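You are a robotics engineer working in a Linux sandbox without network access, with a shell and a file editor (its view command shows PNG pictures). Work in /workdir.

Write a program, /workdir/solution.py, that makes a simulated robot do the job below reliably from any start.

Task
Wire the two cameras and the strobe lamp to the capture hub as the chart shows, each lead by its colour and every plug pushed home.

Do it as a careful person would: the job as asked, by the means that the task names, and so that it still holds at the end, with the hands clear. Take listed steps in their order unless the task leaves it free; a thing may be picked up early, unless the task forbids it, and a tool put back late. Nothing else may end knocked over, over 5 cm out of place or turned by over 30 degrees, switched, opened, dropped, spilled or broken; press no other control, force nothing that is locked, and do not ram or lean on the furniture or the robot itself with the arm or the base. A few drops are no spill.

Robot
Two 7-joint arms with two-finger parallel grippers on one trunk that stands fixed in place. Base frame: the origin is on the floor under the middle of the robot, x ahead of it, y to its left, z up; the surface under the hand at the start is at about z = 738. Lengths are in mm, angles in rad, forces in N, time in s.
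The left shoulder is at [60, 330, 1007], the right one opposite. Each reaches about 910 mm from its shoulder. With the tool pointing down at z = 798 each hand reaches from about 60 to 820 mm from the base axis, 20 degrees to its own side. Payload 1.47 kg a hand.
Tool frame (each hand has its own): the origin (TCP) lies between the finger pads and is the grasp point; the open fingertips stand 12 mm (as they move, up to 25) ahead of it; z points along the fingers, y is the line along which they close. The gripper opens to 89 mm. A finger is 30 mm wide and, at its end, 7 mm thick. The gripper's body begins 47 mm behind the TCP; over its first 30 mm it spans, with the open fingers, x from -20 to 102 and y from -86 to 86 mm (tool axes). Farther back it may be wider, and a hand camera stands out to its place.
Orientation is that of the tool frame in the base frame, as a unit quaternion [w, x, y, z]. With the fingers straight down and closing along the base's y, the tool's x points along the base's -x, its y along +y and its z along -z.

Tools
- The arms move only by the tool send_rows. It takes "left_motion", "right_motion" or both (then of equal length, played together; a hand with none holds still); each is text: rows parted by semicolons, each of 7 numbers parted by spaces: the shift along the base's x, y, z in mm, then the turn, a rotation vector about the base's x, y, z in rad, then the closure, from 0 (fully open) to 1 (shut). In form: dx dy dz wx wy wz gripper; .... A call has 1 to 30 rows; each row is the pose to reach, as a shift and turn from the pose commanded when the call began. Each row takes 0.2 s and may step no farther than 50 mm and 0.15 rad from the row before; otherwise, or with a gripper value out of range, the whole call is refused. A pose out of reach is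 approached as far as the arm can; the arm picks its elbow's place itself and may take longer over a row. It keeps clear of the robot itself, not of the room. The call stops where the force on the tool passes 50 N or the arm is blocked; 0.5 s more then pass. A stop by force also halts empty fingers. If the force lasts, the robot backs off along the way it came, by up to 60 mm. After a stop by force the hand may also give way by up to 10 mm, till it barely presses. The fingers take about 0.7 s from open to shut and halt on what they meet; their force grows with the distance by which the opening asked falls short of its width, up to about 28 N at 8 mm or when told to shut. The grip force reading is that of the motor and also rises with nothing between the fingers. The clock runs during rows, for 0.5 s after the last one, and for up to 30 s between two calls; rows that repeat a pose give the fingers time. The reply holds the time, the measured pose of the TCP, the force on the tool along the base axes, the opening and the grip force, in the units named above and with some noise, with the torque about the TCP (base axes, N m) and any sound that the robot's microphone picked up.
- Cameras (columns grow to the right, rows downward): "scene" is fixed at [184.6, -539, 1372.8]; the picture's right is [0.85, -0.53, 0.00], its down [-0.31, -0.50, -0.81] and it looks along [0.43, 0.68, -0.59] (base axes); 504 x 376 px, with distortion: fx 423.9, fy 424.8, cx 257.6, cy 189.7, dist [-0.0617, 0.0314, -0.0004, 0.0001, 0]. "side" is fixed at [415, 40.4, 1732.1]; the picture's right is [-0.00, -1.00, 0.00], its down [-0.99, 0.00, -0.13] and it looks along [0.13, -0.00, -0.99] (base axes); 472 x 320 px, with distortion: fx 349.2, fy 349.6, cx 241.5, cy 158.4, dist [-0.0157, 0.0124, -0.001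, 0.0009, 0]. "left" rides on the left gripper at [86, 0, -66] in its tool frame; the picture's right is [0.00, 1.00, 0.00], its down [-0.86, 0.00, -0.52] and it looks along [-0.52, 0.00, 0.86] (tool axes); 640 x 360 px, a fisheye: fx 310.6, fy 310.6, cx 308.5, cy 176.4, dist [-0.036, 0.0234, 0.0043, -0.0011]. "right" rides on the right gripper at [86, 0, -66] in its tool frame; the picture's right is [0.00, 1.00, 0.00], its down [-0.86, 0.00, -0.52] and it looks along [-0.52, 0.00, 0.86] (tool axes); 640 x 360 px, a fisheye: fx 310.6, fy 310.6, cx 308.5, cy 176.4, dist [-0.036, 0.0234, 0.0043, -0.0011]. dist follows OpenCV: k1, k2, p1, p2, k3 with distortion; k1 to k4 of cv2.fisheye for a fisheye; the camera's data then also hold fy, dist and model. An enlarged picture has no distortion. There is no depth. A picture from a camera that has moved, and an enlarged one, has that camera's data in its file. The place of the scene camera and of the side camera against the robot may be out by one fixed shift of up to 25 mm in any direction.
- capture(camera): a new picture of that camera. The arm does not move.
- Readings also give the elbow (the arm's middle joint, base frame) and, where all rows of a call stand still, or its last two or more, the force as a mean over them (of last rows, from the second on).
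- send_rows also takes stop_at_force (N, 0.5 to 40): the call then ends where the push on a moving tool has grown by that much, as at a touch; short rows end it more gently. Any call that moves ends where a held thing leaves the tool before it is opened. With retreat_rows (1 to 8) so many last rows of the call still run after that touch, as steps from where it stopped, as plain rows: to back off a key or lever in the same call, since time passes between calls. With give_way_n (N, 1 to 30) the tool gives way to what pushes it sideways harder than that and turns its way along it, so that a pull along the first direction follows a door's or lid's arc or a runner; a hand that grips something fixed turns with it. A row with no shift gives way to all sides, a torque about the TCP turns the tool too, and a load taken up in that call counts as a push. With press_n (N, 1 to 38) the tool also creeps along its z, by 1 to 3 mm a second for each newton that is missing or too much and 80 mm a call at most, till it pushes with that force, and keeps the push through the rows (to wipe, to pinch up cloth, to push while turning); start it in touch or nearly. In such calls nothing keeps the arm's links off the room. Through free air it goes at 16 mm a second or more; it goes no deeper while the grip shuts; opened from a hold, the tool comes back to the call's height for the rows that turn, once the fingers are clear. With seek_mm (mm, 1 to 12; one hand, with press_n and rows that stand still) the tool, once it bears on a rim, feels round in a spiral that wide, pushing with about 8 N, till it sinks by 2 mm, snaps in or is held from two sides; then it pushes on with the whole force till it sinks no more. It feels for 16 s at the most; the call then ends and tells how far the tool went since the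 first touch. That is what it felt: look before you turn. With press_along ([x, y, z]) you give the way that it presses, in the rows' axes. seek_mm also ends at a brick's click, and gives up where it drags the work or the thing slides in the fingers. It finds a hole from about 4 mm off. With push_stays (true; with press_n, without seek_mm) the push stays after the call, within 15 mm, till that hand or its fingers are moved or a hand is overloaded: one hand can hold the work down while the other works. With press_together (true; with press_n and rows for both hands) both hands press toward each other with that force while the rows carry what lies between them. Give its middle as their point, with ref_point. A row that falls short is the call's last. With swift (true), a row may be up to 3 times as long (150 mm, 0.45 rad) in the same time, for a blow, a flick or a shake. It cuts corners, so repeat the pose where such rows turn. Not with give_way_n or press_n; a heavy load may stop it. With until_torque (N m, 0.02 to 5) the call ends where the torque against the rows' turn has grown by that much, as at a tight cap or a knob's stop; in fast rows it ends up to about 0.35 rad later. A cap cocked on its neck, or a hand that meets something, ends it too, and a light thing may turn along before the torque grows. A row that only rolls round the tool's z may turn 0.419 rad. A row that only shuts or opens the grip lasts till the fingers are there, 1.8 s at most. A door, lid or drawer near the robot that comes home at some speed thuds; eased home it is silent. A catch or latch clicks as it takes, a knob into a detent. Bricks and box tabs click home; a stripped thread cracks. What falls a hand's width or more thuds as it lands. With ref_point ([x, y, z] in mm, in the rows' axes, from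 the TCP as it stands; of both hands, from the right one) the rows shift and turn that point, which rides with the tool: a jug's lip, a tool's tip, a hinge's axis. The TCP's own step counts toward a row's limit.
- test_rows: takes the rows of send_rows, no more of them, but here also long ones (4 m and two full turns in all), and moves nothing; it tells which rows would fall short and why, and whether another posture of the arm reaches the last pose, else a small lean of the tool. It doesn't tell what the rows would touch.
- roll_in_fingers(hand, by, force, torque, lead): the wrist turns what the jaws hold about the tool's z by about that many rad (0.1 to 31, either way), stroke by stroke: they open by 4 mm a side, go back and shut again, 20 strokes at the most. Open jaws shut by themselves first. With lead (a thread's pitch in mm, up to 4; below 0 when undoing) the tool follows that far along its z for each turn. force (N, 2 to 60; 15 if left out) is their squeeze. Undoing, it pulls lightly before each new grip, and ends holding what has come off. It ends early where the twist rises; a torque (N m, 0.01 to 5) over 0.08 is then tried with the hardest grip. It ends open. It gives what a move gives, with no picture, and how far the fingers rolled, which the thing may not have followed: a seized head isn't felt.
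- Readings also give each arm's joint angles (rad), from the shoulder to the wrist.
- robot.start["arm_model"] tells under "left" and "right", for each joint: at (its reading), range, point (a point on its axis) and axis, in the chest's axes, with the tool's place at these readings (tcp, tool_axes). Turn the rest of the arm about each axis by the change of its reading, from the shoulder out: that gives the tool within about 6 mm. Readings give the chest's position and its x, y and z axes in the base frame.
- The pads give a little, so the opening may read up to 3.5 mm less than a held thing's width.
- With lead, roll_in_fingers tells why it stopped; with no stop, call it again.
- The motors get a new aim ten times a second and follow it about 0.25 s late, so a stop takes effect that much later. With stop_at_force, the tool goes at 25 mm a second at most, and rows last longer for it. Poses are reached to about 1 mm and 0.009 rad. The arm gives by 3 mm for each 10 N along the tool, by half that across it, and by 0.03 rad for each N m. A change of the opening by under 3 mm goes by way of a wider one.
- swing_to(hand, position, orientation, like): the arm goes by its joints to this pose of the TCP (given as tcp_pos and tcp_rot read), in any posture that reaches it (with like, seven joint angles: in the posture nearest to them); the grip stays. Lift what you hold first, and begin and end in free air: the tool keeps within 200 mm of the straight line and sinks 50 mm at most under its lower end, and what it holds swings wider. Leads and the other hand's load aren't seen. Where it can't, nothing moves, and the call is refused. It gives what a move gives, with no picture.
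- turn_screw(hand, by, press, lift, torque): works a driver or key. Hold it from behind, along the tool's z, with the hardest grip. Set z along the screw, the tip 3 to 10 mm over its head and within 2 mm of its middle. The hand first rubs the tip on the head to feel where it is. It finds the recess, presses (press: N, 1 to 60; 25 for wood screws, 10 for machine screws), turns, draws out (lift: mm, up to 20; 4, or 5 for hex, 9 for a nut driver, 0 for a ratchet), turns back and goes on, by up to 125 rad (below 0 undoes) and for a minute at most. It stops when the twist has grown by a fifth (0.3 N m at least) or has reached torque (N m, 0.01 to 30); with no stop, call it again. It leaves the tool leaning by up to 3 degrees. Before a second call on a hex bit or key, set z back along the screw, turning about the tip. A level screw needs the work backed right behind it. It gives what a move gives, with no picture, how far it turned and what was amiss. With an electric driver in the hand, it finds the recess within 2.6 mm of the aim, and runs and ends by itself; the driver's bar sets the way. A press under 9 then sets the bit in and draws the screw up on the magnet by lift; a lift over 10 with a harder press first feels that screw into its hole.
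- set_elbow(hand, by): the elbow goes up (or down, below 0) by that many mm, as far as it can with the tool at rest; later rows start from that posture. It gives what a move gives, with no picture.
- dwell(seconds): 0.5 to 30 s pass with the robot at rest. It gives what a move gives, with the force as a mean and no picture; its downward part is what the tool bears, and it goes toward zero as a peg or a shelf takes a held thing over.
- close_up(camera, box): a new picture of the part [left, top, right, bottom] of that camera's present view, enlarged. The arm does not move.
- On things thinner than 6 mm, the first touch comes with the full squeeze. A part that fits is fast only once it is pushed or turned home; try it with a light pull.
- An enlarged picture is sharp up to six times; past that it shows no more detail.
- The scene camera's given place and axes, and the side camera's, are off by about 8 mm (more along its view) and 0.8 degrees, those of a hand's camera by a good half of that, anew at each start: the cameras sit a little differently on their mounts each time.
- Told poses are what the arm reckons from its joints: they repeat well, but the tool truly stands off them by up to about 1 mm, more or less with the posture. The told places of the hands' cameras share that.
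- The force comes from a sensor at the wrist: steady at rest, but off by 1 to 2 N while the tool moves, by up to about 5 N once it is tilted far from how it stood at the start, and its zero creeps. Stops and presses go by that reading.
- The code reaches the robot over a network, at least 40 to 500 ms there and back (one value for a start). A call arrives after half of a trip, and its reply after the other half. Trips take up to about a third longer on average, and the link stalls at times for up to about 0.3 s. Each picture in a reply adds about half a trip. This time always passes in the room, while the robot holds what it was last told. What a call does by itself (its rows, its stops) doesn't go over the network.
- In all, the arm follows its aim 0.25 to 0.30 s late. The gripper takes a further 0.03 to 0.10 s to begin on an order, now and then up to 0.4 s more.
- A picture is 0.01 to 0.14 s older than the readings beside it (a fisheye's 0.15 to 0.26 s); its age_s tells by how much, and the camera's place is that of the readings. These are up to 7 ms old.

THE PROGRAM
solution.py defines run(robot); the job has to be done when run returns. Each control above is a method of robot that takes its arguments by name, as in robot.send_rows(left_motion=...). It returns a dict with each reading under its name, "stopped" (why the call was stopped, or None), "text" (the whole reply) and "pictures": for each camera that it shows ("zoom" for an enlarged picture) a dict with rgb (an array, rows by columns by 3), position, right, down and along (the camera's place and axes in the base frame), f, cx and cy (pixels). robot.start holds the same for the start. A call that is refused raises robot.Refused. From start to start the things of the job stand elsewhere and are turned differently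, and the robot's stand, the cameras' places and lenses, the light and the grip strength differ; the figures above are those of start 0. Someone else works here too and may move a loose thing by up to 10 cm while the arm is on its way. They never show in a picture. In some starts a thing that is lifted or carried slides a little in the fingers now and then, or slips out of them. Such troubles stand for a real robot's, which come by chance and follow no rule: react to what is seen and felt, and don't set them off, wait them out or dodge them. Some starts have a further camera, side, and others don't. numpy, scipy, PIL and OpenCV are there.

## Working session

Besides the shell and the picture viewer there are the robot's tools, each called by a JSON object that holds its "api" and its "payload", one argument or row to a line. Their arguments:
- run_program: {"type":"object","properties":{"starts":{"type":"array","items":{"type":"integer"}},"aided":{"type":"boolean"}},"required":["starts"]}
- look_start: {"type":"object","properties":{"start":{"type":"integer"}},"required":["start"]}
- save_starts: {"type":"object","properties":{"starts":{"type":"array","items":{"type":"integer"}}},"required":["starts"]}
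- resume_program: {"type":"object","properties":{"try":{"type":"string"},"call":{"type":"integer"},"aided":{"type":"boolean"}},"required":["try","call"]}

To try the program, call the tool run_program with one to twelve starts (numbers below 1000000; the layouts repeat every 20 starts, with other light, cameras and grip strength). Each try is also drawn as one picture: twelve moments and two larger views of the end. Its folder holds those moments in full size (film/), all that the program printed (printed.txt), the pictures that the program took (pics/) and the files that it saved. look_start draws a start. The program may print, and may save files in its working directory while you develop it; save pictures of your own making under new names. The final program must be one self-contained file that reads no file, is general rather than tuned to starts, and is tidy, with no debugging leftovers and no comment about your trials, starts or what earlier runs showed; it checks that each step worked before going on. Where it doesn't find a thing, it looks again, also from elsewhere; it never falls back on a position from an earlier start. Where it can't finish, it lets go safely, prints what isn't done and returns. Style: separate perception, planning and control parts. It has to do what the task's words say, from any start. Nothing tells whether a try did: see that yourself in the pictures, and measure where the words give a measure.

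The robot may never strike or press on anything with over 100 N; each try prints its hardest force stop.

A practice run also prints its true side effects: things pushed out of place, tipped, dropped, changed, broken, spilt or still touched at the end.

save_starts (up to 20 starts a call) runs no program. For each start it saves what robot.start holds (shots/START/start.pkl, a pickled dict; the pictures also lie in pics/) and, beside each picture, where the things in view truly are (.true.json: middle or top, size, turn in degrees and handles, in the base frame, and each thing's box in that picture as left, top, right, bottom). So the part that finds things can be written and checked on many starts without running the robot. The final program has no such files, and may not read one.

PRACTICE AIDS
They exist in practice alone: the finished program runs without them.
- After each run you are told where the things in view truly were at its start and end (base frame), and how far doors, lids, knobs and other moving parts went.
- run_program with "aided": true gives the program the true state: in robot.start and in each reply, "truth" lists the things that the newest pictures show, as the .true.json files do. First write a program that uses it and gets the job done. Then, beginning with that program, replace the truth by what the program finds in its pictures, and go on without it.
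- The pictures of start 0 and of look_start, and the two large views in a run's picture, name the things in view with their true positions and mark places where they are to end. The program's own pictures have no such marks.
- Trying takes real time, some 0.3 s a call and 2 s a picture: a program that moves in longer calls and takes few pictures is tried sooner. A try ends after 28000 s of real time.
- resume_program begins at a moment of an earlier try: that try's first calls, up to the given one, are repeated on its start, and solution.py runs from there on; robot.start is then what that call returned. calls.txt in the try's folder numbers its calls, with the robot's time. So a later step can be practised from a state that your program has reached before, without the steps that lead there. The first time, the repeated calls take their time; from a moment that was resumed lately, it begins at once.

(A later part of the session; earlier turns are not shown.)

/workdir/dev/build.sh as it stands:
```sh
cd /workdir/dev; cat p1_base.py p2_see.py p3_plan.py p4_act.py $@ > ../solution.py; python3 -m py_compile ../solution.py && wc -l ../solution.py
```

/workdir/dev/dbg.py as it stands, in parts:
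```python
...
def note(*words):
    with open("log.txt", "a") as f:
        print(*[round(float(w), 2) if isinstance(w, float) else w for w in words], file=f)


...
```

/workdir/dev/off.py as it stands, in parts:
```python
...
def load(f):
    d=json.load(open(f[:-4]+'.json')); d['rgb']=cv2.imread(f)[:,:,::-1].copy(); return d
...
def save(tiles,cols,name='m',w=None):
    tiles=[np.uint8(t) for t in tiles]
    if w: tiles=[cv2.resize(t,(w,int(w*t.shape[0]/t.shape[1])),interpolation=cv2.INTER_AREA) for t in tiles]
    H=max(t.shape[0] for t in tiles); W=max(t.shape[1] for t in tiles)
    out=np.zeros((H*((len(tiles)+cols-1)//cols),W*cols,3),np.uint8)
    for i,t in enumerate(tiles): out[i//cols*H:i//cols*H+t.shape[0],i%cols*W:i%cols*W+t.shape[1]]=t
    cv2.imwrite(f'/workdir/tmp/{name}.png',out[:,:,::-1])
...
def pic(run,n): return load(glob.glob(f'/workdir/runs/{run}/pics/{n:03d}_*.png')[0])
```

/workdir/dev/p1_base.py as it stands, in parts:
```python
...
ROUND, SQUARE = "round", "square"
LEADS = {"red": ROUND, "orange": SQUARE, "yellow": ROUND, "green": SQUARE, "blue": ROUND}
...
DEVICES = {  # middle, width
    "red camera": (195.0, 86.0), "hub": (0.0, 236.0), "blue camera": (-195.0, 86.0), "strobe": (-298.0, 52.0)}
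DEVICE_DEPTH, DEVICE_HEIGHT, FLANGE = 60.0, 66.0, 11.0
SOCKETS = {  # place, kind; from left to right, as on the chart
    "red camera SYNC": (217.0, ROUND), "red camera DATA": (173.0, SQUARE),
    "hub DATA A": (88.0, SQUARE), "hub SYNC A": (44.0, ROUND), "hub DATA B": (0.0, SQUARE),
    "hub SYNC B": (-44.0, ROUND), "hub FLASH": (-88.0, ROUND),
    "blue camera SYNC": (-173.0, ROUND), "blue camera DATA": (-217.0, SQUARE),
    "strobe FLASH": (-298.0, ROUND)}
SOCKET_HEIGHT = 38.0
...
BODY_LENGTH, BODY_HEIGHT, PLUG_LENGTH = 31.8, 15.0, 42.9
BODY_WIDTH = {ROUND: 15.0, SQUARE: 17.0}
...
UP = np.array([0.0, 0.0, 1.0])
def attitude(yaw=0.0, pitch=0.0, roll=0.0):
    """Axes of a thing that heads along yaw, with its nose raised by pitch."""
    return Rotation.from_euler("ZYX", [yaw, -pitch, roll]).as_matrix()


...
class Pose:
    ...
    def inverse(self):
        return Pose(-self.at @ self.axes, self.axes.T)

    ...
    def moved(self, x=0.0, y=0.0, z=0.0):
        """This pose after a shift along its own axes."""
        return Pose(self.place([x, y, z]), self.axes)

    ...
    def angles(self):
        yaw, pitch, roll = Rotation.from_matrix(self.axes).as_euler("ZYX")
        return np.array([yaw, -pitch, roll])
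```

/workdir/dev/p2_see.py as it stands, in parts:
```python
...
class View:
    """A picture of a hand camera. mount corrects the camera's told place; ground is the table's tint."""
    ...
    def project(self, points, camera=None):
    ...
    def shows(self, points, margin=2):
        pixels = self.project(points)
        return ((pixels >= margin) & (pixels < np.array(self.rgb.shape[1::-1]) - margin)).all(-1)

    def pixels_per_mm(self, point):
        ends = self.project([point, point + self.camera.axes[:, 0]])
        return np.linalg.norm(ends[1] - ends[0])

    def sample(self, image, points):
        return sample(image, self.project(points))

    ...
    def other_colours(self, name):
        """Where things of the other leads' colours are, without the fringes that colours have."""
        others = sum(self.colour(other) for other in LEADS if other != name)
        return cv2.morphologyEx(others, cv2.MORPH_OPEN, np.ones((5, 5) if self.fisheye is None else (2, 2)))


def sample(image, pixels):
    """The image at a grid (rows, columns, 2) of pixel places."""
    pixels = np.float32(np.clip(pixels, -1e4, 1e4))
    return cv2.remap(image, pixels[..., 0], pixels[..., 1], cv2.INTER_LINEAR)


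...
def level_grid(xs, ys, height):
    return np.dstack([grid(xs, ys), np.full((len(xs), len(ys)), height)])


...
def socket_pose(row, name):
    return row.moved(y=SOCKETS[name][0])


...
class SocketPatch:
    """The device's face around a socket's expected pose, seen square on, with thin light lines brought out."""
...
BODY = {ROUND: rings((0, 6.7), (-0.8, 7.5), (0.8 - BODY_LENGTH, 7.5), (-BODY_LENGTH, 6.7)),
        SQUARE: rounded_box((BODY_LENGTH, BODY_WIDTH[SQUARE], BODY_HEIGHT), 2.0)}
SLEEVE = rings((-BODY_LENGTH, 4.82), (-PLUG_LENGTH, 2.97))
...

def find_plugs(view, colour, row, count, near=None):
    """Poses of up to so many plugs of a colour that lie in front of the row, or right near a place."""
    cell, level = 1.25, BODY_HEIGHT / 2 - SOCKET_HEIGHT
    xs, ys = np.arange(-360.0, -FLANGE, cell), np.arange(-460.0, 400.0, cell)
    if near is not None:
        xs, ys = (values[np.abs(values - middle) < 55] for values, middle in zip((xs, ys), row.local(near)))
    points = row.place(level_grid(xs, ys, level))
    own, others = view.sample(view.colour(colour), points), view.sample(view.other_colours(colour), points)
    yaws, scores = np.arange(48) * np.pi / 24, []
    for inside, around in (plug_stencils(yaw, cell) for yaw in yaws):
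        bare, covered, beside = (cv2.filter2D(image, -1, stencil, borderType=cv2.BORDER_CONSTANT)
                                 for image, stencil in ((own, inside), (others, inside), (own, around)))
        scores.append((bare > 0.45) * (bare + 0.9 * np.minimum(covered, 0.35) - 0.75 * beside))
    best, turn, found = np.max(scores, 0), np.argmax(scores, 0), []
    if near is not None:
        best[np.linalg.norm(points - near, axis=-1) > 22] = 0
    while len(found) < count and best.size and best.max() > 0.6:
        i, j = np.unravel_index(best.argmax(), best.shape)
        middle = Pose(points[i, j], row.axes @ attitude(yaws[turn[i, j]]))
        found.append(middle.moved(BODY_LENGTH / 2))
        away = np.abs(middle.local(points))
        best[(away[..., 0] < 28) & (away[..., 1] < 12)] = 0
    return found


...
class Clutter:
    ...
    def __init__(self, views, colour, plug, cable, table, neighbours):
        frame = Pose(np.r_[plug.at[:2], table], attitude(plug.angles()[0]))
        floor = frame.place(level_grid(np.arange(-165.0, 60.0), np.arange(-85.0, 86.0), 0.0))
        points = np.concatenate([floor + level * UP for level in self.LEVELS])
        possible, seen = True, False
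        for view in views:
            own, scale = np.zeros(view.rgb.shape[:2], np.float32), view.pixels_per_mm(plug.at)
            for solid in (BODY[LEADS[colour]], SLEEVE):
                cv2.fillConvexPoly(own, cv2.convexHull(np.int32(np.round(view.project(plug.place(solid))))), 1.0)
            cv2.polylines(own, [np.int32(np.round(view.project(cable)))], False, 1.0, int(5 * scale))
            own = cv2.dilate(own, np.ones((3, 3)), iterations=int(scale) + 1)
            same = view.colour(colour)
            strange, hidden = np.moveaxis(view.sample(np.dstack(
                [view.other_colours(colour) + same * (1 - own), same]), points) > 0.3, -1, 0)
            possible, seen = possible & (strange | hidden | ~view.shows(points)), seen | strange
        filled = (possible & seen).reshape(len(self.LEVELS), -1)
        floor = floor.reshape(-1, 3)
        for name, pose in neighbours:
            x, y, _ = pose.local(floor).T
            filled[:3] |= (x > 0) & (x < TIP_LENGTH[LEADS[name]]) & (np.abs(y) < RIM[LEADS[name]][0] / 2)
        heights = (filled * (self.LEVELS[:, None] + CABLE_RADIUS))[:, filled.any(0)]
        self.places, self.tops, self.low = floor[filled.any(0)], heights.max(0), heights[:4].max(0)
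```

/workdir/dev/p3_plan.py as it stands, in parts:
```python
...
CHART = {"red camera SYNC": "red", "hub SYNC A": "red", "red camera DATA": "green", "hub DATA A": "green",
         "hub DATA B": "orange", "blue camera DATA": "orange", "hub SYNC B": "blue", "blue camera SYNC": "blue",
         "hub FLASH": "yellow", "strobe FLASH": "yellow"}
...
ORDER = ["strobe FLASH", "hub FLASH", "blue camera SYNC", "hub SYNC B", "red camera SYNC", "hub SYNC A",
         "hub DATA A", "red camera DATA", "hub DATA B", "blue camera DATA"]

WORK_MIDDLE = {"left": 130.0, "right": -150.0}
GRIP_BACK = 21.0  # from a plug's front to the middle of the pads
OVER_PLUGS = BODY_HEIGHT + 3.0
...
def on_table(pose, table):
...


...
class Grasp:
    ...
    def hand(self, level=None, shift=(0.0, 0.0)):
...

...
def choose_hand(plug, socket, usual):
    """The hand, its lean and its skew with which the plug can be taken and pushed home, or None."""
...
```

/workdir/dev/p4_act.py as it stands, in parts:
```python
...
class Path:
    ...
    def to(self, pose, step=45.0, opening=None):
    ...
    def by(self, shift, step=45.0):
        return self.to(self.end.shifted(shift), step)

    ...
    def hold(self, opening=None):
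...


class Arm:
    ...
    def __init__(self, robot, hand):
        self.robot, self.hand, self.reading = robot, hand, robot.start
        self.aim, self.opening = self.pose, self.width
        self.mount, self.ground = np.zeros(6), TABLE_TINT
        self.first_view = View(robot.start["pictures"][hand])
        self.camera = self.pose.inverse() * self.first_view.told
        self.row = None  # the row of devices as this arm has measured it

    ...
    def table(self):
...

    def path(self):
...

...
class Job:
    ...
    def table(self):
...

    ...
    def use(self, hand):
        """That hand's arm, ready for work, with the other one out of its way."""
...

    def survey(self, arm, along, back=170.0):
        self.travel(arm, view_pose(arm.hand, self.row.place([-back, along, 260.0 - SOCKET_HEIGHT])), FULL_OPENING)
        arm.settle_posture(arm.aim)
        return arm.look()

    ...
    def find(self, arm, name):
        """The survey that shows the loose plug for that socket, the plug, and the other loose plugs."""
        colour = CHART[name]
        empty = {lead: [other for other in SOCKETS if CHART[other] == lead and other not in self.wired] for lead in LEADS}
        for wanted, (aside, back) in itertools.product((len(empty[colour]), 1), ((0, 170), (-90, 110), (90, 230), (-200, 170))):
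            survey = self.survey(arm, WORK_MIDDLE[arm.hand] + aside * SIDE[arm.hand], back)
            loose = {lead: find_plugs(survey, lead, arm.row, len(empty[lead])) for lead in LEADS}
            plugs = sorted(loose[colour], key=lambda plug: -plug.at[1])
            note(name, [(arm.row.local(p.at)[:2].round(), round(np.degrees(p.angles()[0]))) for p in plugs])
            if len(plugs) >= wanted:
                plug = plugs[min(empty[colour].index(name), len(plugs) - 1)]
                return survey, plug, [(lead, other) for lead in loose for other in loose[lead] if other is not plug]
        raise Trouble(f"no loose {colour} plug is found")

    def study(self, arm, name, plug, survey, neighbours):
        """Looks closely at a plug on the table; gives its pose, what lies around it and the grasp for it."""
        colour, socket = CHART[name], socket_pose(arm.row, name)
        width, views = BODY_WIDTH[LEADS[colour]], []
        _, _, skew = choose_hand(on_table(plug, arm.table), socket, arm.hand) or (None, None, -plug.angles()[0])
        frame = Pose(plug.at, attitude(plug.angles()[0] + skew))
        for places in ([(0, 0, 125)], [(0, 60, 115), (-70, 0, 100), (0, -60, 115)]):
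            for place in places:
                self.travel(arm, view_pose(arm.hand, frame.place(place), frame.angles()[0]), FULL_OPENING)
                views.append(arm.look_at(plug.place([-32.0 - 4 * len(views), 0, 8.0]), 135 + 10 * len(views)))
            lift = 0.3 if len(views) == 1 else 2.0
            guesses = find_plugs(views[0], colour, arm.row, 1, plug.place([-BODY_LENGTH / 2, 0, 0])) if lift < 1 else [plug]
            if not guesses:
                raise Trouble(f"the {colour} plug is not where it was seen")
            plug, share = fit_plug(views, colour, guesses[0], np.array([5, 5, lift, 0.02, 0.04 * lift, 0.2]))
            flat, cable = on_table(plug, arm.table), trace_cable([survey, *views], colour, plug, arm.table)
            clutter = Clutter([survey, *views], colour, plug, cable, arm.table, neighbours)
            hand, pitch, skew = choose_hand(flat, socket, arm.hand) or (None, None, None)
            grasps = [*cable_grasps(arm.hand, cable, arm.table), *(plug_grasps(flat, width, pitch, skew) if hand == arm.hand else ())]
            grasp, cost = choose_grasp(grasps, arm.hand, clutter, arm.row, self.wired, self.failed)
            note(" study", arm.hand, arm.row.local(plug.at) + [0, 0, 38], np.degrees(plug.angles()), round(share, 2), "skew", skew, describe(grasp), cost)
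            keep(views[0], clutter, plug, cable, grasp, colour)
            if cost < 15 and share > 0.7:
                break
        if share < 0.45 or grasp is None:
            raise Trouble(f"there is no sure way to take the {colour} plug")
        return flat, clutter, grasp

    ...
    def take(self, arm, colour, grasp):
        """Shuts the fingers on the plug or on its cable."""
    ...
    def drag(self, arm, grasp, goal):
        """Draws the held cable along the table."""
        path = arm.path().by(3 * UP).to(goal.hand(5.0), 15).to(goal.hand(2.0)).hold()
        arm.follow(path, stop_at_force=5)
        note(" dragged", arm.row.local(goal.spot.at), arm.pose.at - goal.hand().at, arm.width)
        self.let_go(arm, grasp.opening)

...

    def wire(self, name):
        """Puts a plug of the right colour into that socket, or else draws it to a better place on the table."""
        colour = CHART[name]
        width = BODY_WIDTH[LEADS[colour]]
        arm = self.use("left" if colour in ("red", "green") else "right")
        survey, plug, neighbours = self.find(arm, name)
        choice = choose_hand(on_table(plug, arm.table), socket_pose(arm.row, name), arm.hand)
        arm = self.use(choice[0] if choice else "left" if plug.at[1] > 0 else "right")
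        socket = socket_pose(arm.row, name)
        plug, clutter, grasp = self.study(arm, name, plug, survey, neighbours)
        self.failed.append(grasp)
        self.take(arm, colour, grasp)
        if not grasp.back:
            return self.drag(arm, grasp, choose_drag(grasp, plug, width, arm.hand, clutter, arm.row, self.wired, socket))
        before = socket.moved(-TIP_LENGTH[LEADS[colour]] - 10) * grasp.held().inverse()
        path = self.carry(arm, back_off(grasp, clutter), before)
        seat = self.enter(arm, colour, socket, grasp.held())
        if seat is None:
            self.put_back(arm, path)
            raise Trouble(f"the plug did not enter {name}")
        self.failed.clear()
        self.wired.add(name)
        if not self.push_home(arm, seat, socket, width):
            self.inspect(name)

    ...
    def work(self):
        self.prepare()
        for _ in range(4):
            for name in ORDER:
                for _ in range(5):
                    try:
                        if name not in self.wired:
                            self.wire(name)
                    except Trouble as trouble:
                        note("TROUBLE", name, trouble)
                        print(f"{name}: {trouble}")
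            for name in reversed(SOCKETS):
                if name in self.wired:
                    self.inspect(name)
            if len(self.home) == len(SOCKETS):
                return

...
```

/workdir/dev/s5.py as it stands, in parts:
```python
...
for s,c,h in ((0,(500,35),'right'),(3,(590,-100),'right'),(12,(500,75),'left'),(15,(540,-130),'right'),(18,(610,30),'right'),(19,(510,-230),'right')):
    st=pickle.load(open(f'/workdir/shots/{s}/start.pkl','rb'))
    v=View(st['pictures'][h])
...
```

```bash
cd /workdir/dev; ls ../shots/0 ../shots/0/pics; cat > lay.py <<'E'
from off import *
L={0:(668,80),1:(568,80),2:(568,28),3:(718,80),4:(718,-70),5:(668,28),6:(668,28),7:(568,-70),8:(618,28),9:(568,28),10:(618,80),11:(668,28),12:(668,-20),13:(618,80),14:(618,80),15:(668,28),16:(618,-70),17:(668,80),18:(718,-20),19:(618,-70)}
T=[]
for s in map(int,sys.argv[1:]):
    st=pickle.load(open(f'/workdir/shots/{s}/start.pkl','rb'))
    face,hub=L[s]
    g=level_grid(np.arange(face+70,face-380,-1.3),np.arange(hub+420,hub-420,-1.3),742.)
    ims=[];ws=[]
    for h in ('left','right'):
        v=View(st['pictures'][h]); ims.append(v.sample(v.rgb,g))
        d=np.linalg.norm(g-v.told.at,axis=-1); ws.append(v.shows(g)*(1/d))
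    im=np.uint8(np.where((ws[0]>ws[1])[...,None],ims[0],ims[1])).copy()
    cv2.putText(im,str(s),(5,20),0,0.7,(255,0,255),2); T.append(im)
save(T,2)
E
python3 lay.py 0 3 12 15 18 19
```

```text
../shots/0:
pics
start.pkl

../shots/0/pics:
000_left.json
000_left.png
000_left.true.json
000_right.json
000_right.png
000_right.true.json
000_scene.json
000_scene.png
000_scene.true.json
000_side.json
000_side.png
000_side.true.json
```

View /workdir/tmp/m.png

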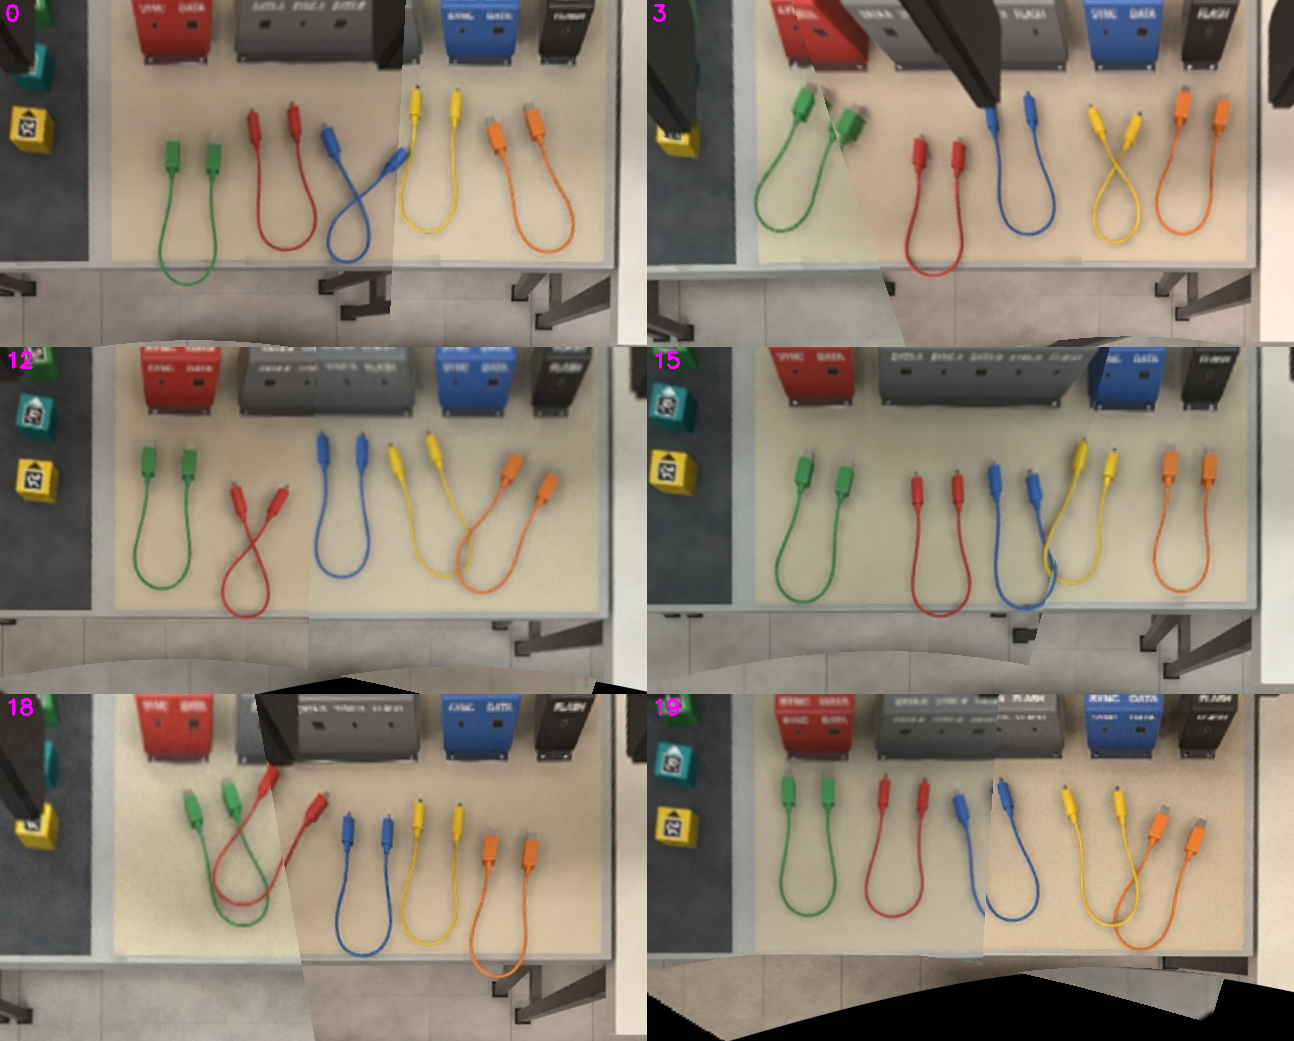

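```bash
cd /workdir/dev; cat > ortho.py <<'E'
from off import *
L={0:(668,80),1:(568,80),2:(568,28),3:(718,80),4:(718,-70),5:(668,28),6:(668,28),7:(568,-70),8:(618,28),9:(568,28),10:(618,80),11:(668,28),12:(668,-20),13:(618,80),14:(618,80),15:(668,28),16:(618,-70),17:(668,80),18:(718,-20),19:(618,-70)}
def tile(f,px=1.3):
    face,hub=L[int(re.search(r'start(\d+)',f).group(1))%20]
    v=View(load(f))
    c=np.clip(v.told.at[1],hub-130,hub+70)
    im=v.sample(v.rgb,level_grid(np.arange(face+30,face-270,-px),np.arange(c+235,c-235,-px),747.))
    im=np.uint8(im).copy()
    for x in (-100,-150,-200): cv2.line(im,(0,int((30-x)/px)),(8,int((30-x)/px)),(255,0,255),1)
    for y in range(-300,301,100): cv2.putText(im,str(y),(int((c+235-hub-y)/px)-8,10),0,0.3,(255,255,255),1)
    cv2.putText(im,f.split('/')[-3][4:]+' '+os.path.basename(f)[:3],(5,im.shape[0]-6),0,0.45,(255,0,255),1); return im
def surveys(run):
    fs=sorted(glob.glob(f'/workdir/runs/{run}/pics/*_right.png')+glob.glob(f'/workdir/runs/{run}/pics/*_left.png'))
    return [f for f in fs if not os.path.basename(f).startswith('000')]
if __name__=='__main__':
    T=[]
    for a in sys.argv[1:]:
        run,_,sl=a.partition('@')
        fs=surveys(run)
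        T+=[tile(f) for f in (eval(f'fs[{sl}]') if ':' in sl else [fs[i] for i in eval(f'[{sl}]')] if sl else fs)]
    save(T,4)
E
python3 ortho.py 015_start4@1:17
```

```text
(no output)
```

View /workdir/tmp/m.png

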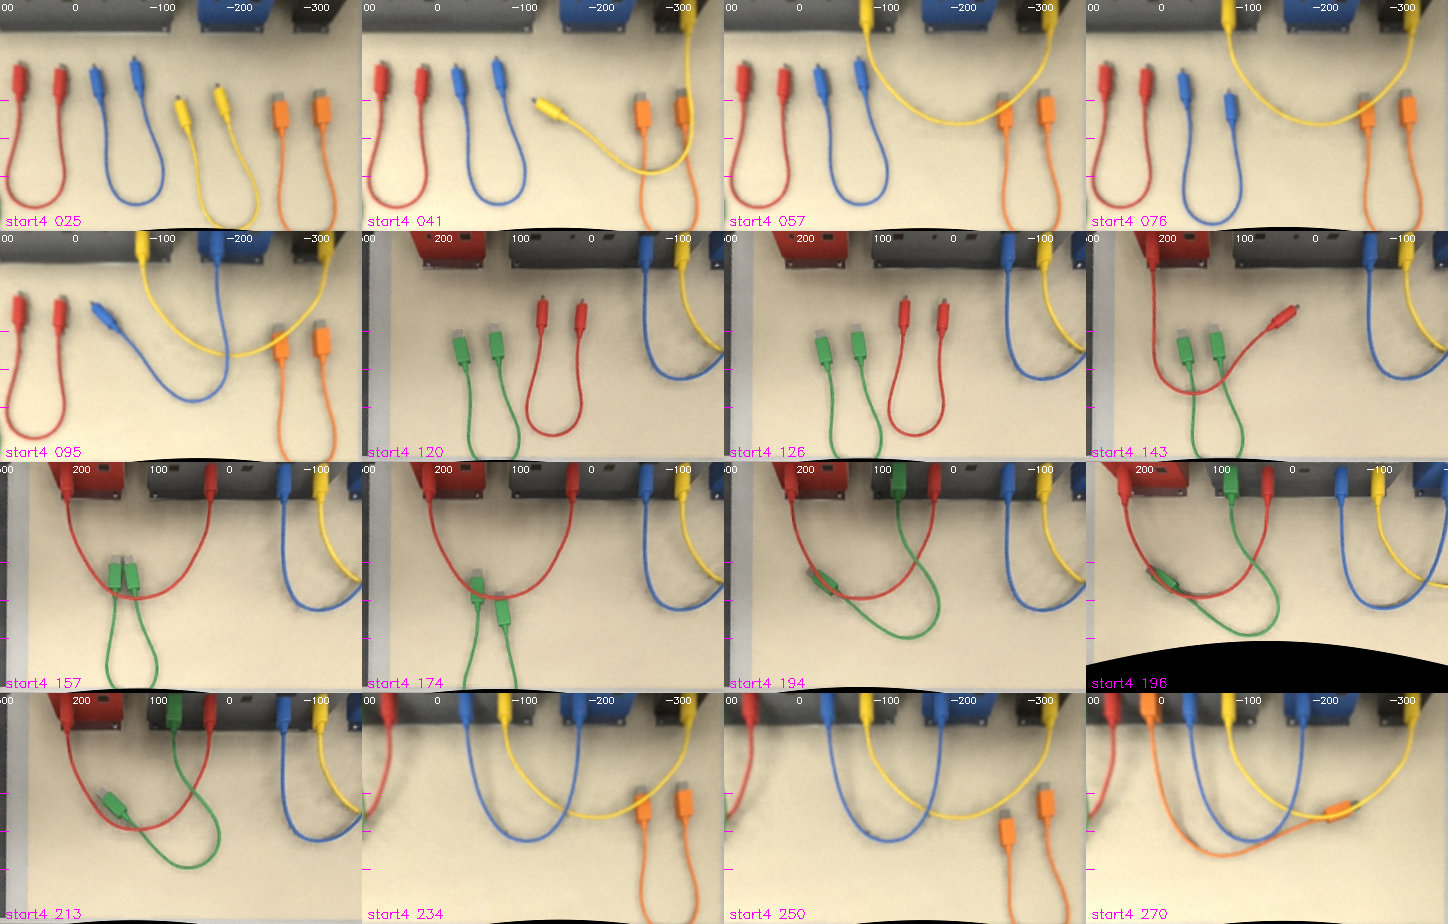

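```bash
cd /workdir/dev; mkdir -p v3; cp p?_*.py dbg.py v3/; python3 - <<'E'
import re
def sub(f,a,b,n=1):
    s=open(f).read(); assert s.count(a)>=1,(f,a); open(f,'w').write(s.replace(a,b) if n==0 else s.replace(a,b,n))
sub('p2_see.py','''def find_plugs(view, colour, row, count, near=None):
    """Poses of up to so many plugs of a colour that lie in front of the row, or right near a place."""
''','''def silhouette(view, solids):
    """The pixels that these convex solids cover."""
    mask = np.zeros(view.rgb.shape[:2], np.float32)
    for corners in solids:
        cv2.fillConvexPoly(mask, cv2.convexHull(np.int32(np.round(view.project(corners)).clip(-5000, 5000))), 1.0)
    return mask


def fixtures(row, wired):
    """The two coloured cameras and the seated plugs, as solids."""
    boxes = [((0, DEVICE_DEPTH), (middle - width / 2, middle + width / 2), (-SOCKET_HEIGHT, DEVICE_HEIGHT - SOCKET_HEIGHT))
             for name, (middle, width) in DEVICES.items() if "camera" in name]
    boxes += [((-FLANGE, 0), across, (-SOCKET_HEIGHT, 4 - SOCKET_HEIGHT)) for _, across, _ in boxes]
    boxes += [((-PLUG_LENGTH, 0), (SOCKETS[name][0] - 9, SOCKETS[name][0] + 9), (-8, 8)) for name in wired]
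    return [row.place(list(itertools.product(*box))) for box in boxes]


def find_plugs(view, colour, row, wired, count, near=None):
    """Poses of up to so many plugs of a colour that lie in front of the row, or right near a place."""
''')
sub('p2_see.py','''    own, others = view.sample(view.colour(colour), points), view.sample(view.other_colours(colour), points)
''','''    fixed = silhouette(view, [solid for solid in fixtures(row, wired) if view.shows(solid).any()])
    own = view.sample(view.colour(colour) * (1 - fixed), points)
    others = view.sample(np.maximum(view.other_colours(colour), fixed), points)
''')
sub('p2_see.py','''            own, scale = np.zeros(view.rgb.shape[:2], np.float32), view.pixels_per_mm(plug.at)
            for solid in (BODY[LEADS[colour]], SLEEVE):
                cv2.fillConvexPoly(own, cv2.convexHull(np.int32(np.round(view.project(plug.place(solid))))), 1.0)
''','''            own, scale = silhouette(view, map(plug.place, (BODY[LEADS[colour]], SLEEVE))), view.pixels_per_mm(plug.at)
''')
sub('p3_plan.py','''
WORK_MIDDLE =''','''# The plugs of the leads that are wired last wait behind the loops of the others, at these places before the row.
WAITING = {"green": ((-165.0, 212.0), (-175.0, 152.0)), "orange": ((-165.0, -235.0), (-185.0, -295.0))}

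WORK_MIDDLE =''')
sub('p4_act.py','find_plugs(survey, lead, arm.row, len(empty[lead]))','find_plugs(survey, lead, arm.row, self.wired, len(empty[lead]))')
sub('p4_act.py','find_plugs(views[0], colour, arm.row, 1,','find_plugs(views[0], colour, arm.row, self.wired, 1,')
sub('p4_act.py','''    def wire(self, name):
        """Puts a plug of the right colour into that socket, or else draws it to a better place on the table."""
        colour = CHART[name]
        width = BODY_WIDTH[LEADS[colour]]
        arm = self.use("left" if colour in ("red", "green") else "right")
        survey, plug, neighbours = self.find(arm, name)
        choice = choose_hand(on_table(plug, arm.table), socket_pose(arm.row, name), arm.hand)
        arm = self.use(choice[0] if choice else "left" if plug.at[1] > 0 else "right")
        socket = socket_pose(arm.row, name)
        plug, clutter, grasp = self.study(arm, name, plug, survey, neighbours)
        self.failed.append(grasp)
        self.take(arm, colour, grasp)
''','''    def pick(self, name):
        """Takes hold of the loose plug for that socket, or of its cable."""
        colour = CHART[name]
        arm = self.use("left" if colour in ("red", "green") else "right")
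        survey, plug, neighbours = self.find(arm, name)
        choice = choose_hand(on_table(plug, arm.table), socket_pose(arm.row, name), arm.hand)
        arm = self.use(choice[0] if choice else "left" if plug.at[1] > 0 else "right")
        plug, clutter, grasp = self.study(arm, name, plug, survey, neighbours)
        self.failed.append(grasp)
        self.take(arm, colour, grasp)
        return arm, plug, clutter, grasp

    def lay_back(self, colour):
        """Moves a lead's plugs to their waiting places, first the one whose move opens its bend."""
        names = [name for name in SOCKETS if CHART[name] == colour]
        arm = self.use("left" if colour in ("red", "green") else "right")
        _, plug, _ = self.find(arm, names[0])
        for name, place in list(zip(names, WAITING[colour]))[::1 if plug.angles()[0] > 0 else -1]:
            arm, plug, _, grasp = self.pick(name)
            rest = arm.row.moved(*place, -SOCKET_HEIGHT)
            self.drag(arm, grasp, replace(grasp, spot=rest.moved(-grasp.back) if grasp.back else rest * plug.inverse() * grasp.spot))
            self.failed.clear()

    def wire(self, name):
        """Puts a plug of the right colour into that socket, or else draws it to a better place on the table."""
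        colour = CHART[name]
        width = BODY_WIDTH[LEADS[colour]]
        arm, plug, clutter, grasp = self.pick(name)
        socket = socket_pose(arm.row, name)
''')
sub('p4_act.py','''        path = arm.path().by(3 * UP).to(goal.hand(5.0), 15).to(goal.hand(2.0)).hold()
''','''        path = arm.path().by(3 * UP).to(goal.hand(goal.level + 3), 15).to(goal.hand(max(goal.level, 2.0))).hold()
''')
sub('p4_act.py','''        for _ in range(4):
            for name in ORDER:
                for _ in range(5):
''','''        for lap in range(2):
            for name in ORDER:
                if lap == 0 and name in ("strobe FLASH", "red camera SYNC"):
                    try:
                        self.lay_back("orange" if name == "strobe FLASH" else "green")
                    except Trouble as trouble:
                        note("TROUBLE", name, trouble)
                for _ in range(4):
''')
sub('p4_act.py','def survey(self, arm, along, back=170.0)','def survey(self, arm, along, back=180.0)')
sub('p4_act.py','((0, 170), (-90, 110), (90, 230), (-200, 170))','((0, 180), (-90, 110), (90, 230), (-200, 180))')
sub('p4_act.py','if share < 0.45 or grasp is None:','if share < 0.45 or cost > 420:')
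E
sh build.sh dbg.py; cat > /workdir/dev/short.sh <<'E'
#!/bin/sh
# compact view of a run's log
for r in "$@"; do echo "== $r: $(wc -l < /workdir/runs/$r/calls.txt) calls; $(tail -1 /workdir/runs/$r/printed.txt)"; python3 /workdir/dev/short.py /workdir/runs/$r/log.txt; done
E
cat > short.py <<'E'
import sys,re
out=[];cur=''
def nums(s): return [float(x) for x in re.findall(r'-?\d+\.?\d*',s)]
ins=[]
for l in open(sys.argv[1]):
    l=l.rstrip()
    if re.match(r'(hub|red camera|blue camera|strobe) [A-Z]',l):
        if cur: out.append(cur)
        name=l.split(' [')[0]; cur=''.join(w[0] if w.islower() else w[:2] for w in name.split())+(' []' if l.endswith('[]') else ''); st=None
    elif l.startswith(' study'):
        n=nums(l); g=l[l.find('back'):] if 'back' in l else 'none'
        if 'back' in l:
            m=re.match(r'back (\S+) p (\S+) open (\S+) lev (\S+) land (None|\[.*\]) (\S+)',g)
            g=('C' if m[1]=='None' else 'P'+m[1][:2])+('' if m[5]=='None' else 'sw')+f' c{float(m[6]):.0f}'
        s=f' {l.split()[1][0]}({n[0]:.0f},{n[1]:.0f},{n[3]:.0f}°) s{n[6]} {g}'
        if st: cur=cur.replace(st,' +')
        cur+=s; st=s
    elif l.startswith(' dragged'):
        n=nums(l); cur+=' drag'+('' if max(map(abs,n[3:6]))<3 else f'!{n[3:6]}')
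    elif l.startswith(' carried'):
        if 'False' in l: cur+=' SNAG'
    elif l.startswith(' held'):
        n=nums(l)
        if 'None' in l: cur+=' held:'+('noplug' if '] None' in l.split('socket')[0] else '')+('nosock' if l.endswith('None') else '')
        elif abs(n[3]-n[0])>3 or abs(n[5]-n[2])>2.5: cur+=f' slid({n[3]-n[0]:.0f},{n[5]-n[2]:.0f},{n[7]:.0f}°)'
    elif l.startswith(' guarded'):
        n=nums(l)
        if n[0]>6: cur+=f' MISS{n[0]}'
    elif l.startswith(' sought'): cur+=f' SEEK{nums(l)[0]}'
    elif l.startswith(' pushed'): cur+=' ok' if 'True' in l else ' NOSNAP'
    elif l.startswith('TROUBLE'): cur+=' '+l[:90]
    elif l.startswith('inspect'):
        g=l.split()[-1]
        if g=='None' or float(g)>1.7: cur+=f' [{l}]'
    elif not re.match(r'(swing|table|rig|   seat|   halt| down| closed)',l): cur+=' {'+l[:140]+'}'
out.append(cur)
print(' | '.join(out))
E
sh short.sh 015_start4 | cut -c1-1500
```

```text
1240 ../solution.py
== 015_start4: 555 calls; not done: hub SYNC B
sFL r(-89,-177,17°) s1.0 P21 c0 ok | hFL r(-104,-123,59°) s1.0 P21 c0 ok | bcSY + r(-55,-71,11°) s0.92 C c94 drag | bcSY r(-95,-82,6°) s1.0 P21 c0 ok | hSYB r(-70,-21,44°) s0.98 P21 c0 ok | rcSY l(-61,74,-4°) s0.87 P21 c0 ok | hSYA l(-70,39,-53°) s0.98 P21 c0 ok | hDAA + l(-104,142,10°) s0.93 C c106 drag | hDAA + l(-152,129,10°) s0.83 P21sw c33 ok | rcDA [] | rcDA + l(-118,192,52°) s0.86 C c118 drag | rcDA + l(-106,173,46°) s0.98 P21sw c105 ok | hDAB + r(-106,-254,6°) s0.98 C c94 drag | hDAB + r(-136,-256,6°) s0.97 P29 c16 ok | bcDA + r(-121,-234,-70°) s0.99 Csw c455 TROUBLE blue camera DATA the fingers met something beside the orange plug | bcDA + r(-122,-227,-77°) s0.99 Csw c1578 drag![-4.1, -12.1, 4.7] | bcDA + r(-96,-190,-70°) s0.91 C c114 drag | bcDA + r(-56,-133,-37°) s0.7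 C c102 drag | bcDA + r(-90,-109,-44°) s1.0 P25sw c28 MISS11.8 ok [inspect hub SYNC B None] [inspect hub SYNC B None] [inspect hub SYNC B None] | hSYB + r(-74,-34,51°) s0.99 C c134 drag | hSYB + r(-50,-81,30°) s0.99 C c146 drag | hSYB + r(6,-169,3°) s0.08 Csw c221 TROUBLE hub SYNC B there is no sure way to take the blue plug | hSYB + r(9,-171,0°) s0.08 Csw c237 TROUBLE hub SYNC B there is no sure way to take the blue plug | hSYB + r(7,-169,3°) s0.08 Csw c247 TROUBLE hub SYNC B there is no sure way to take the blue plug | hSYB + r(6,-169,3°) s0.09 Csw c236 TROUBLE hub SYNC B there is no sure way to take the blue plug | hSYB + r(7,-170,2°) s0.08 Csw c199 TROUBLE hub SYNC B there is no sure way to take th
```

{"api": "run_program", "payload": {
  "starts": [4]
}}

```text
start 4: the program ran to its end; ended at 587 s after 248 calls; force stops 0; side effects: none; picture: runs/016_start4/film.png
truly, at the start (base frame, mm): red lead middle [541.0, -14.0, 743.0]; red plug middle [641.0, 5.0, 747.0], turned -93.0 degrees; red plug middle [637.0, -46.0, 747.0], turned -94.0 degrees; green lead middle [498.0, 72.0, 743.0]; green plug middle [593.0, 112.0, 747.0], turned -77.0 degrees; green plug middle [600.0, 65.0, 747.0], turned -82.0 degrees; blue lead middle [546.0, -137.0, 743.0]; blue plug middle [638.0, -94.0, 747.0], turned -79.0 degrees; blue plug middle [647.0, -145.0, 747.0], turned -79.0 degrees; orange lead middle [502.0, -361.0, 743.0]; orange plug middle [599.0, -325.0, 747.0], turned -84.0 degrees; orange plug middle [604.0, -377.0, 747.0], turned -84.0 degrees; yellow lead middle [513.0, -257.0, 743.0]; yellow plug middle [599.0, -203.0, 747.0], turned -73.0 degrees; yellow plug middle [614.0, -252.0, 747.0], turned -73.0 degrees
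truly, at the end (base frame, mm): red lead middle [613.0, 61.0, 761.0]; red plug middle [702.0, 147.0, 778.0], turned -90.0 degrees; red plug middle [702.0, -26.0, 778.0], turned -90.0 degrees; green lead middle [606.0, 60.0, 763.0]; green plug middle [704.0, 103.0, 778.0], turned -90.0 degrees; green plug middle [704.0, 18.0, 778.0], turned -90.0 degrees; blue lead middle [609.0, -179.0, 761.0]; blue plug middle [702.0, -114.0, 778.0], turned -90.0 degrees; blue plug middle [702.0, -243.0, 778.0], turned -90.0 degrees; orange lead middle [621.0, -178.0, 768.0]; orange plug middle [704.0, -70.0, 778.0], turned -90.0 degrees; orange plug middle [704.0, -287.0, 778.0], turned -90.0 degrees; yellow lead middle [620.0, -262.0, 764.0]; yellow plug middle [702.0, -158.0, 778.0], turned -89.0 degrees; yellow plug middle [702.0, -367.0, 778.0], turned -90.0 degrees; marker block middle [559.0, 405.0, 752.0], turned -6.0 degrees
all ten plugs are home
```

```bash
cd /workdir/dev; sh short.sh 016_start4; python3 ortho.py 016_start4@2:22
```

```text
== 016_start4: 248 calls; all ten plugs are home
hDAB | hDAB r(-105,-253,6°) s1.0 P21 c0 drag | bcDA r(-101,-305,5°) s1.0 P21 c0 drag | sFL r(-87,-177,13°) s1.0 P21 c0 ok | hFL r(-102,-124,50°) s1.0 P21 c0 ok | bcSY + r(-55,-71,11°) s0.95 C c94 drag | bcSY r(-95,-82,6°) s1.0 P25 c8 ok | hSYB r(-69,-21,44°) s0.98 P21 c0 ok | rcDA | rcDA l(-111,185,12°) s0.99 P21 c0 drag | hDAA l(-109,137,4°) s1.0 P21 c0 drag | rcSY l(-61,74,-4°) s0.85 P21 c0 ok | hSYA l(-72,59,-58°) s1.0 P21 c0 ok | hDAA l(-175,151,-0°) s1.0 P21 c0 ok | rcDA l(-151,236,72°) s1.0 P21 c0 ok | hDAB r(-151,-232,4°) s1.0 P21 c0 ok | bcDA + r(-163,-210,-86°) s0.96 P21 c5 MISS12.9 ok
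```

View /workdir/tmp/m.png

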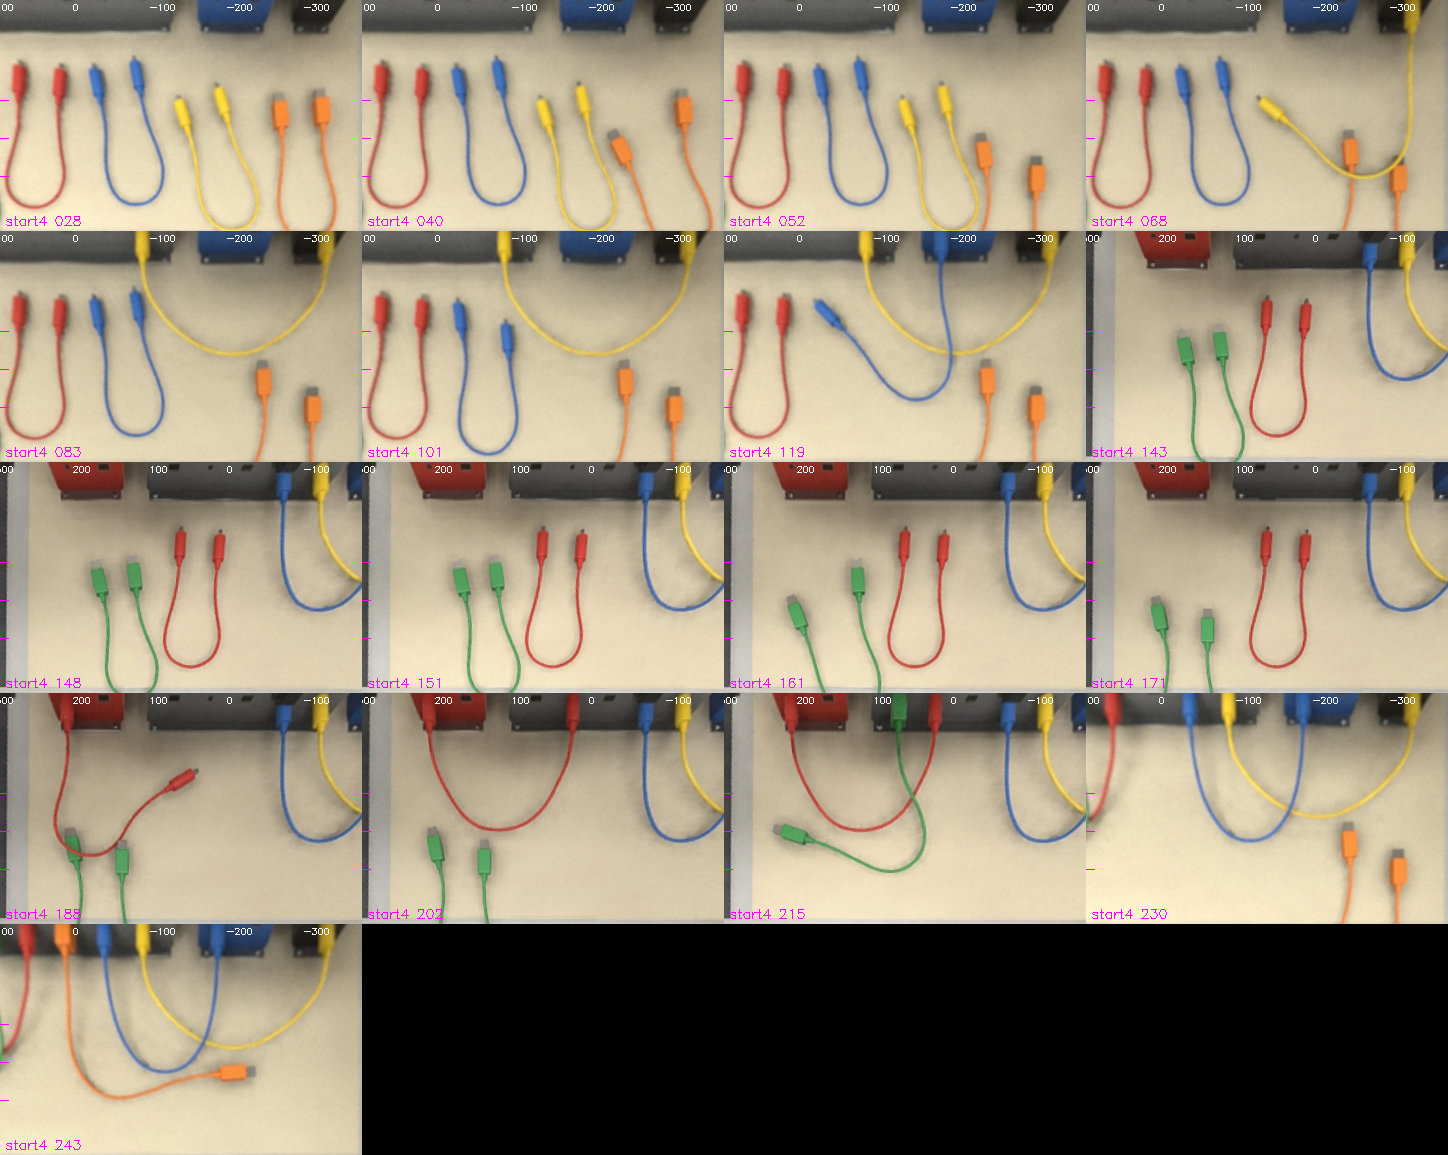

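```bash
cd /workdir/runs/016_start4; grep -n -A12 "blue camera DATA \[(array(\[-16" log.txt | cut -c1-200 | tail -14; grep -h "socket" log.txt | cut -c1-130; ls pics/*.png | tail -20 | xargs -n1 basename | tr '\n' ' '
```

```text
110:blue camera DATA [(array([-162., -213.]), -82)]
111- study right [-163.1 -209.5    8.2] [-85.6  -0.3  -0.1] 1.0 skew 0.0 back 21.0 p 0.00 open 29 lev 2.0 land [0. 0.] 20.0
112- study right [-163.  -210.     7.4] [-85.6   0.9   0.7] 0.96 skew 0.0 back 21.0 p 0.00 open 29 lev 2.0 land None 5.4
113- down [ 0.2 -0.   0.2] [-0.1 -0.5  0.5]
114- closed 16.8 [-0.1 -0.6  0.7]
115- carried 0.0 True 17.2 [-0.1 -0.4  0.6] [-0.7  1.   1.1  1.5 -1.   1.2 -2.6]
116- held [ 21.    0.  -18.4] [ 21.3  -0.2 -18.2] [-0.7  0.1  0.1] socket [-0.   0.5 -3. ]
117-   halt stopped in row 9 (right hand): the force on the tool changed by as muc [-13.8   0.3  -0.8  -0.    0.    0. ] [-1.  -0.4  0.2] []
118- guarded [12.9 -0.2  0.9] [-1.  -0.4  0.2] False
119- held [ 21.3  -0.4 -18.2] [ 21.5  -0.3 -18.2] [-0.5  0.3  0. ] socket [0.  0.3 0.4]
120- guarded [ 1.8  0.2 -0.3] [-9.1 -1.1  3.5] False
121- pushed -0.43 [-23.5  -2.5   8. ] True
122-   seat [-0.1  1.4 -0.1] [-0.6 -0.5 -0.1] 1.0
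 held [ 21.    0.  -18.4] [ 20.6   0.2 -17.7] [-0.1  1.5 -0.5] socket [-0.   1.5  0.1]
 held [ 21.    0.  -18.4] [ 21.3   0.2 -18.4] [ 0.2  1.5 -0.3] socket [0.  0.6 0.6]
 held [ 25.    0.  -18.4] [ 25.3  -0.3 -18.2] [-0.1  1.5 -0.1] socket [0.  0.6 0.6]
 held [ 21.    0.  -18.4] [ 20.5  -0.2 -17.6] [ 0.1 -0.6 -0.8] socket [0.  0.3 1. ]
 held [ 21.   -0.  -18.4] [ 20.4  -0.3 -18.4] [-0.2  0.8 -0.3] socket [0.  0.1 0.1]
 held [ 21.2   0.  -24. ] [ 20.3  -0.2 -22.5] [-0.4 -7.9 -0.2] socket [0.  0.2 0.5]
 held [ 21.2  -0.  -20.3] [ 22.5  -0.3 -20.3] [ 0.2 -2.   0.3] socket [-0.  -0.1  0.5]
 held [ 21.    0.  -18.4] [ 22.1  -0.1 -18.1] [0.2 0.2 0.3] socket [0.  0.  0.4]
 held [ 21.    0.  -18.4] [ 20.6   0.  -17.9] [-0.2  0.4  0.2] socket [0.  0.6 1.1]
 held [ 21.    0.  -18.4] [ 21.3  -0.2 -18.2] [-0.7  0.1  0.1] socket [-0.   0.5 -3. ]
 held [ 21.3  -0.4 -18.2] [ 21.5  -0.3 -18.2] [-0.5  0.3  0. ] socket [0.  0.3 0.4]
230_right.png 232_zoom.png 238_zoom.png 243_right.png 245_zoom.png 247_zoom.png 249_zoom.png 252_zoom.png 257_zoom.png 260_zoom.png 266_zoom.png 268_zoom.png 270_zoom.png 272_zoom.png 274_zoom.png 276_zoom.png 279_zoom.png 281_zoom.png 283_zoom.png 285_zoom.png 
```

```bash
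cd /workdir/dev; cat > s7.py <<'E'
from off import *
T=[]
mount=np.r_[-1.5,-2.7,8.6,np.radians([-0.1,0.1,-0.2])]
row=Pose(np.array([718.5,-70.4,778.3]),attitude(np.radians(0.35)))
for n in (257,260):
    v=View(pic('016_start4',n),mount)
    p=SocketPatch(v,socket_pose(row,'blue camera DATA'),SQUARE,4.0)
    T+= [cv2.resize(np.uint8(v.rgb),(420,420)), cv2.resize(np.dstack([np.uint8(np.clip(128+p.ridge.T[::-1,::-1]*1500,0,255))]*3),(420,420)), cv2.resize(np.dstack([np.uint8(np.clip(p.scores.T[::-1,::-1]*255,0,255))]*3),(420,420))]
    print(p.scores.max(), np.unravel_index(p.scores.argmax(),p.scores.shape), p.scores[28:40,28:40].max())
save(T,3)
E
python3 s7.py
```

```text
0.72815484 (np.int64(33), np.int64(3)) 0.6703984
1.0 (np.int64(31), np.int64(28)) 1.0
```

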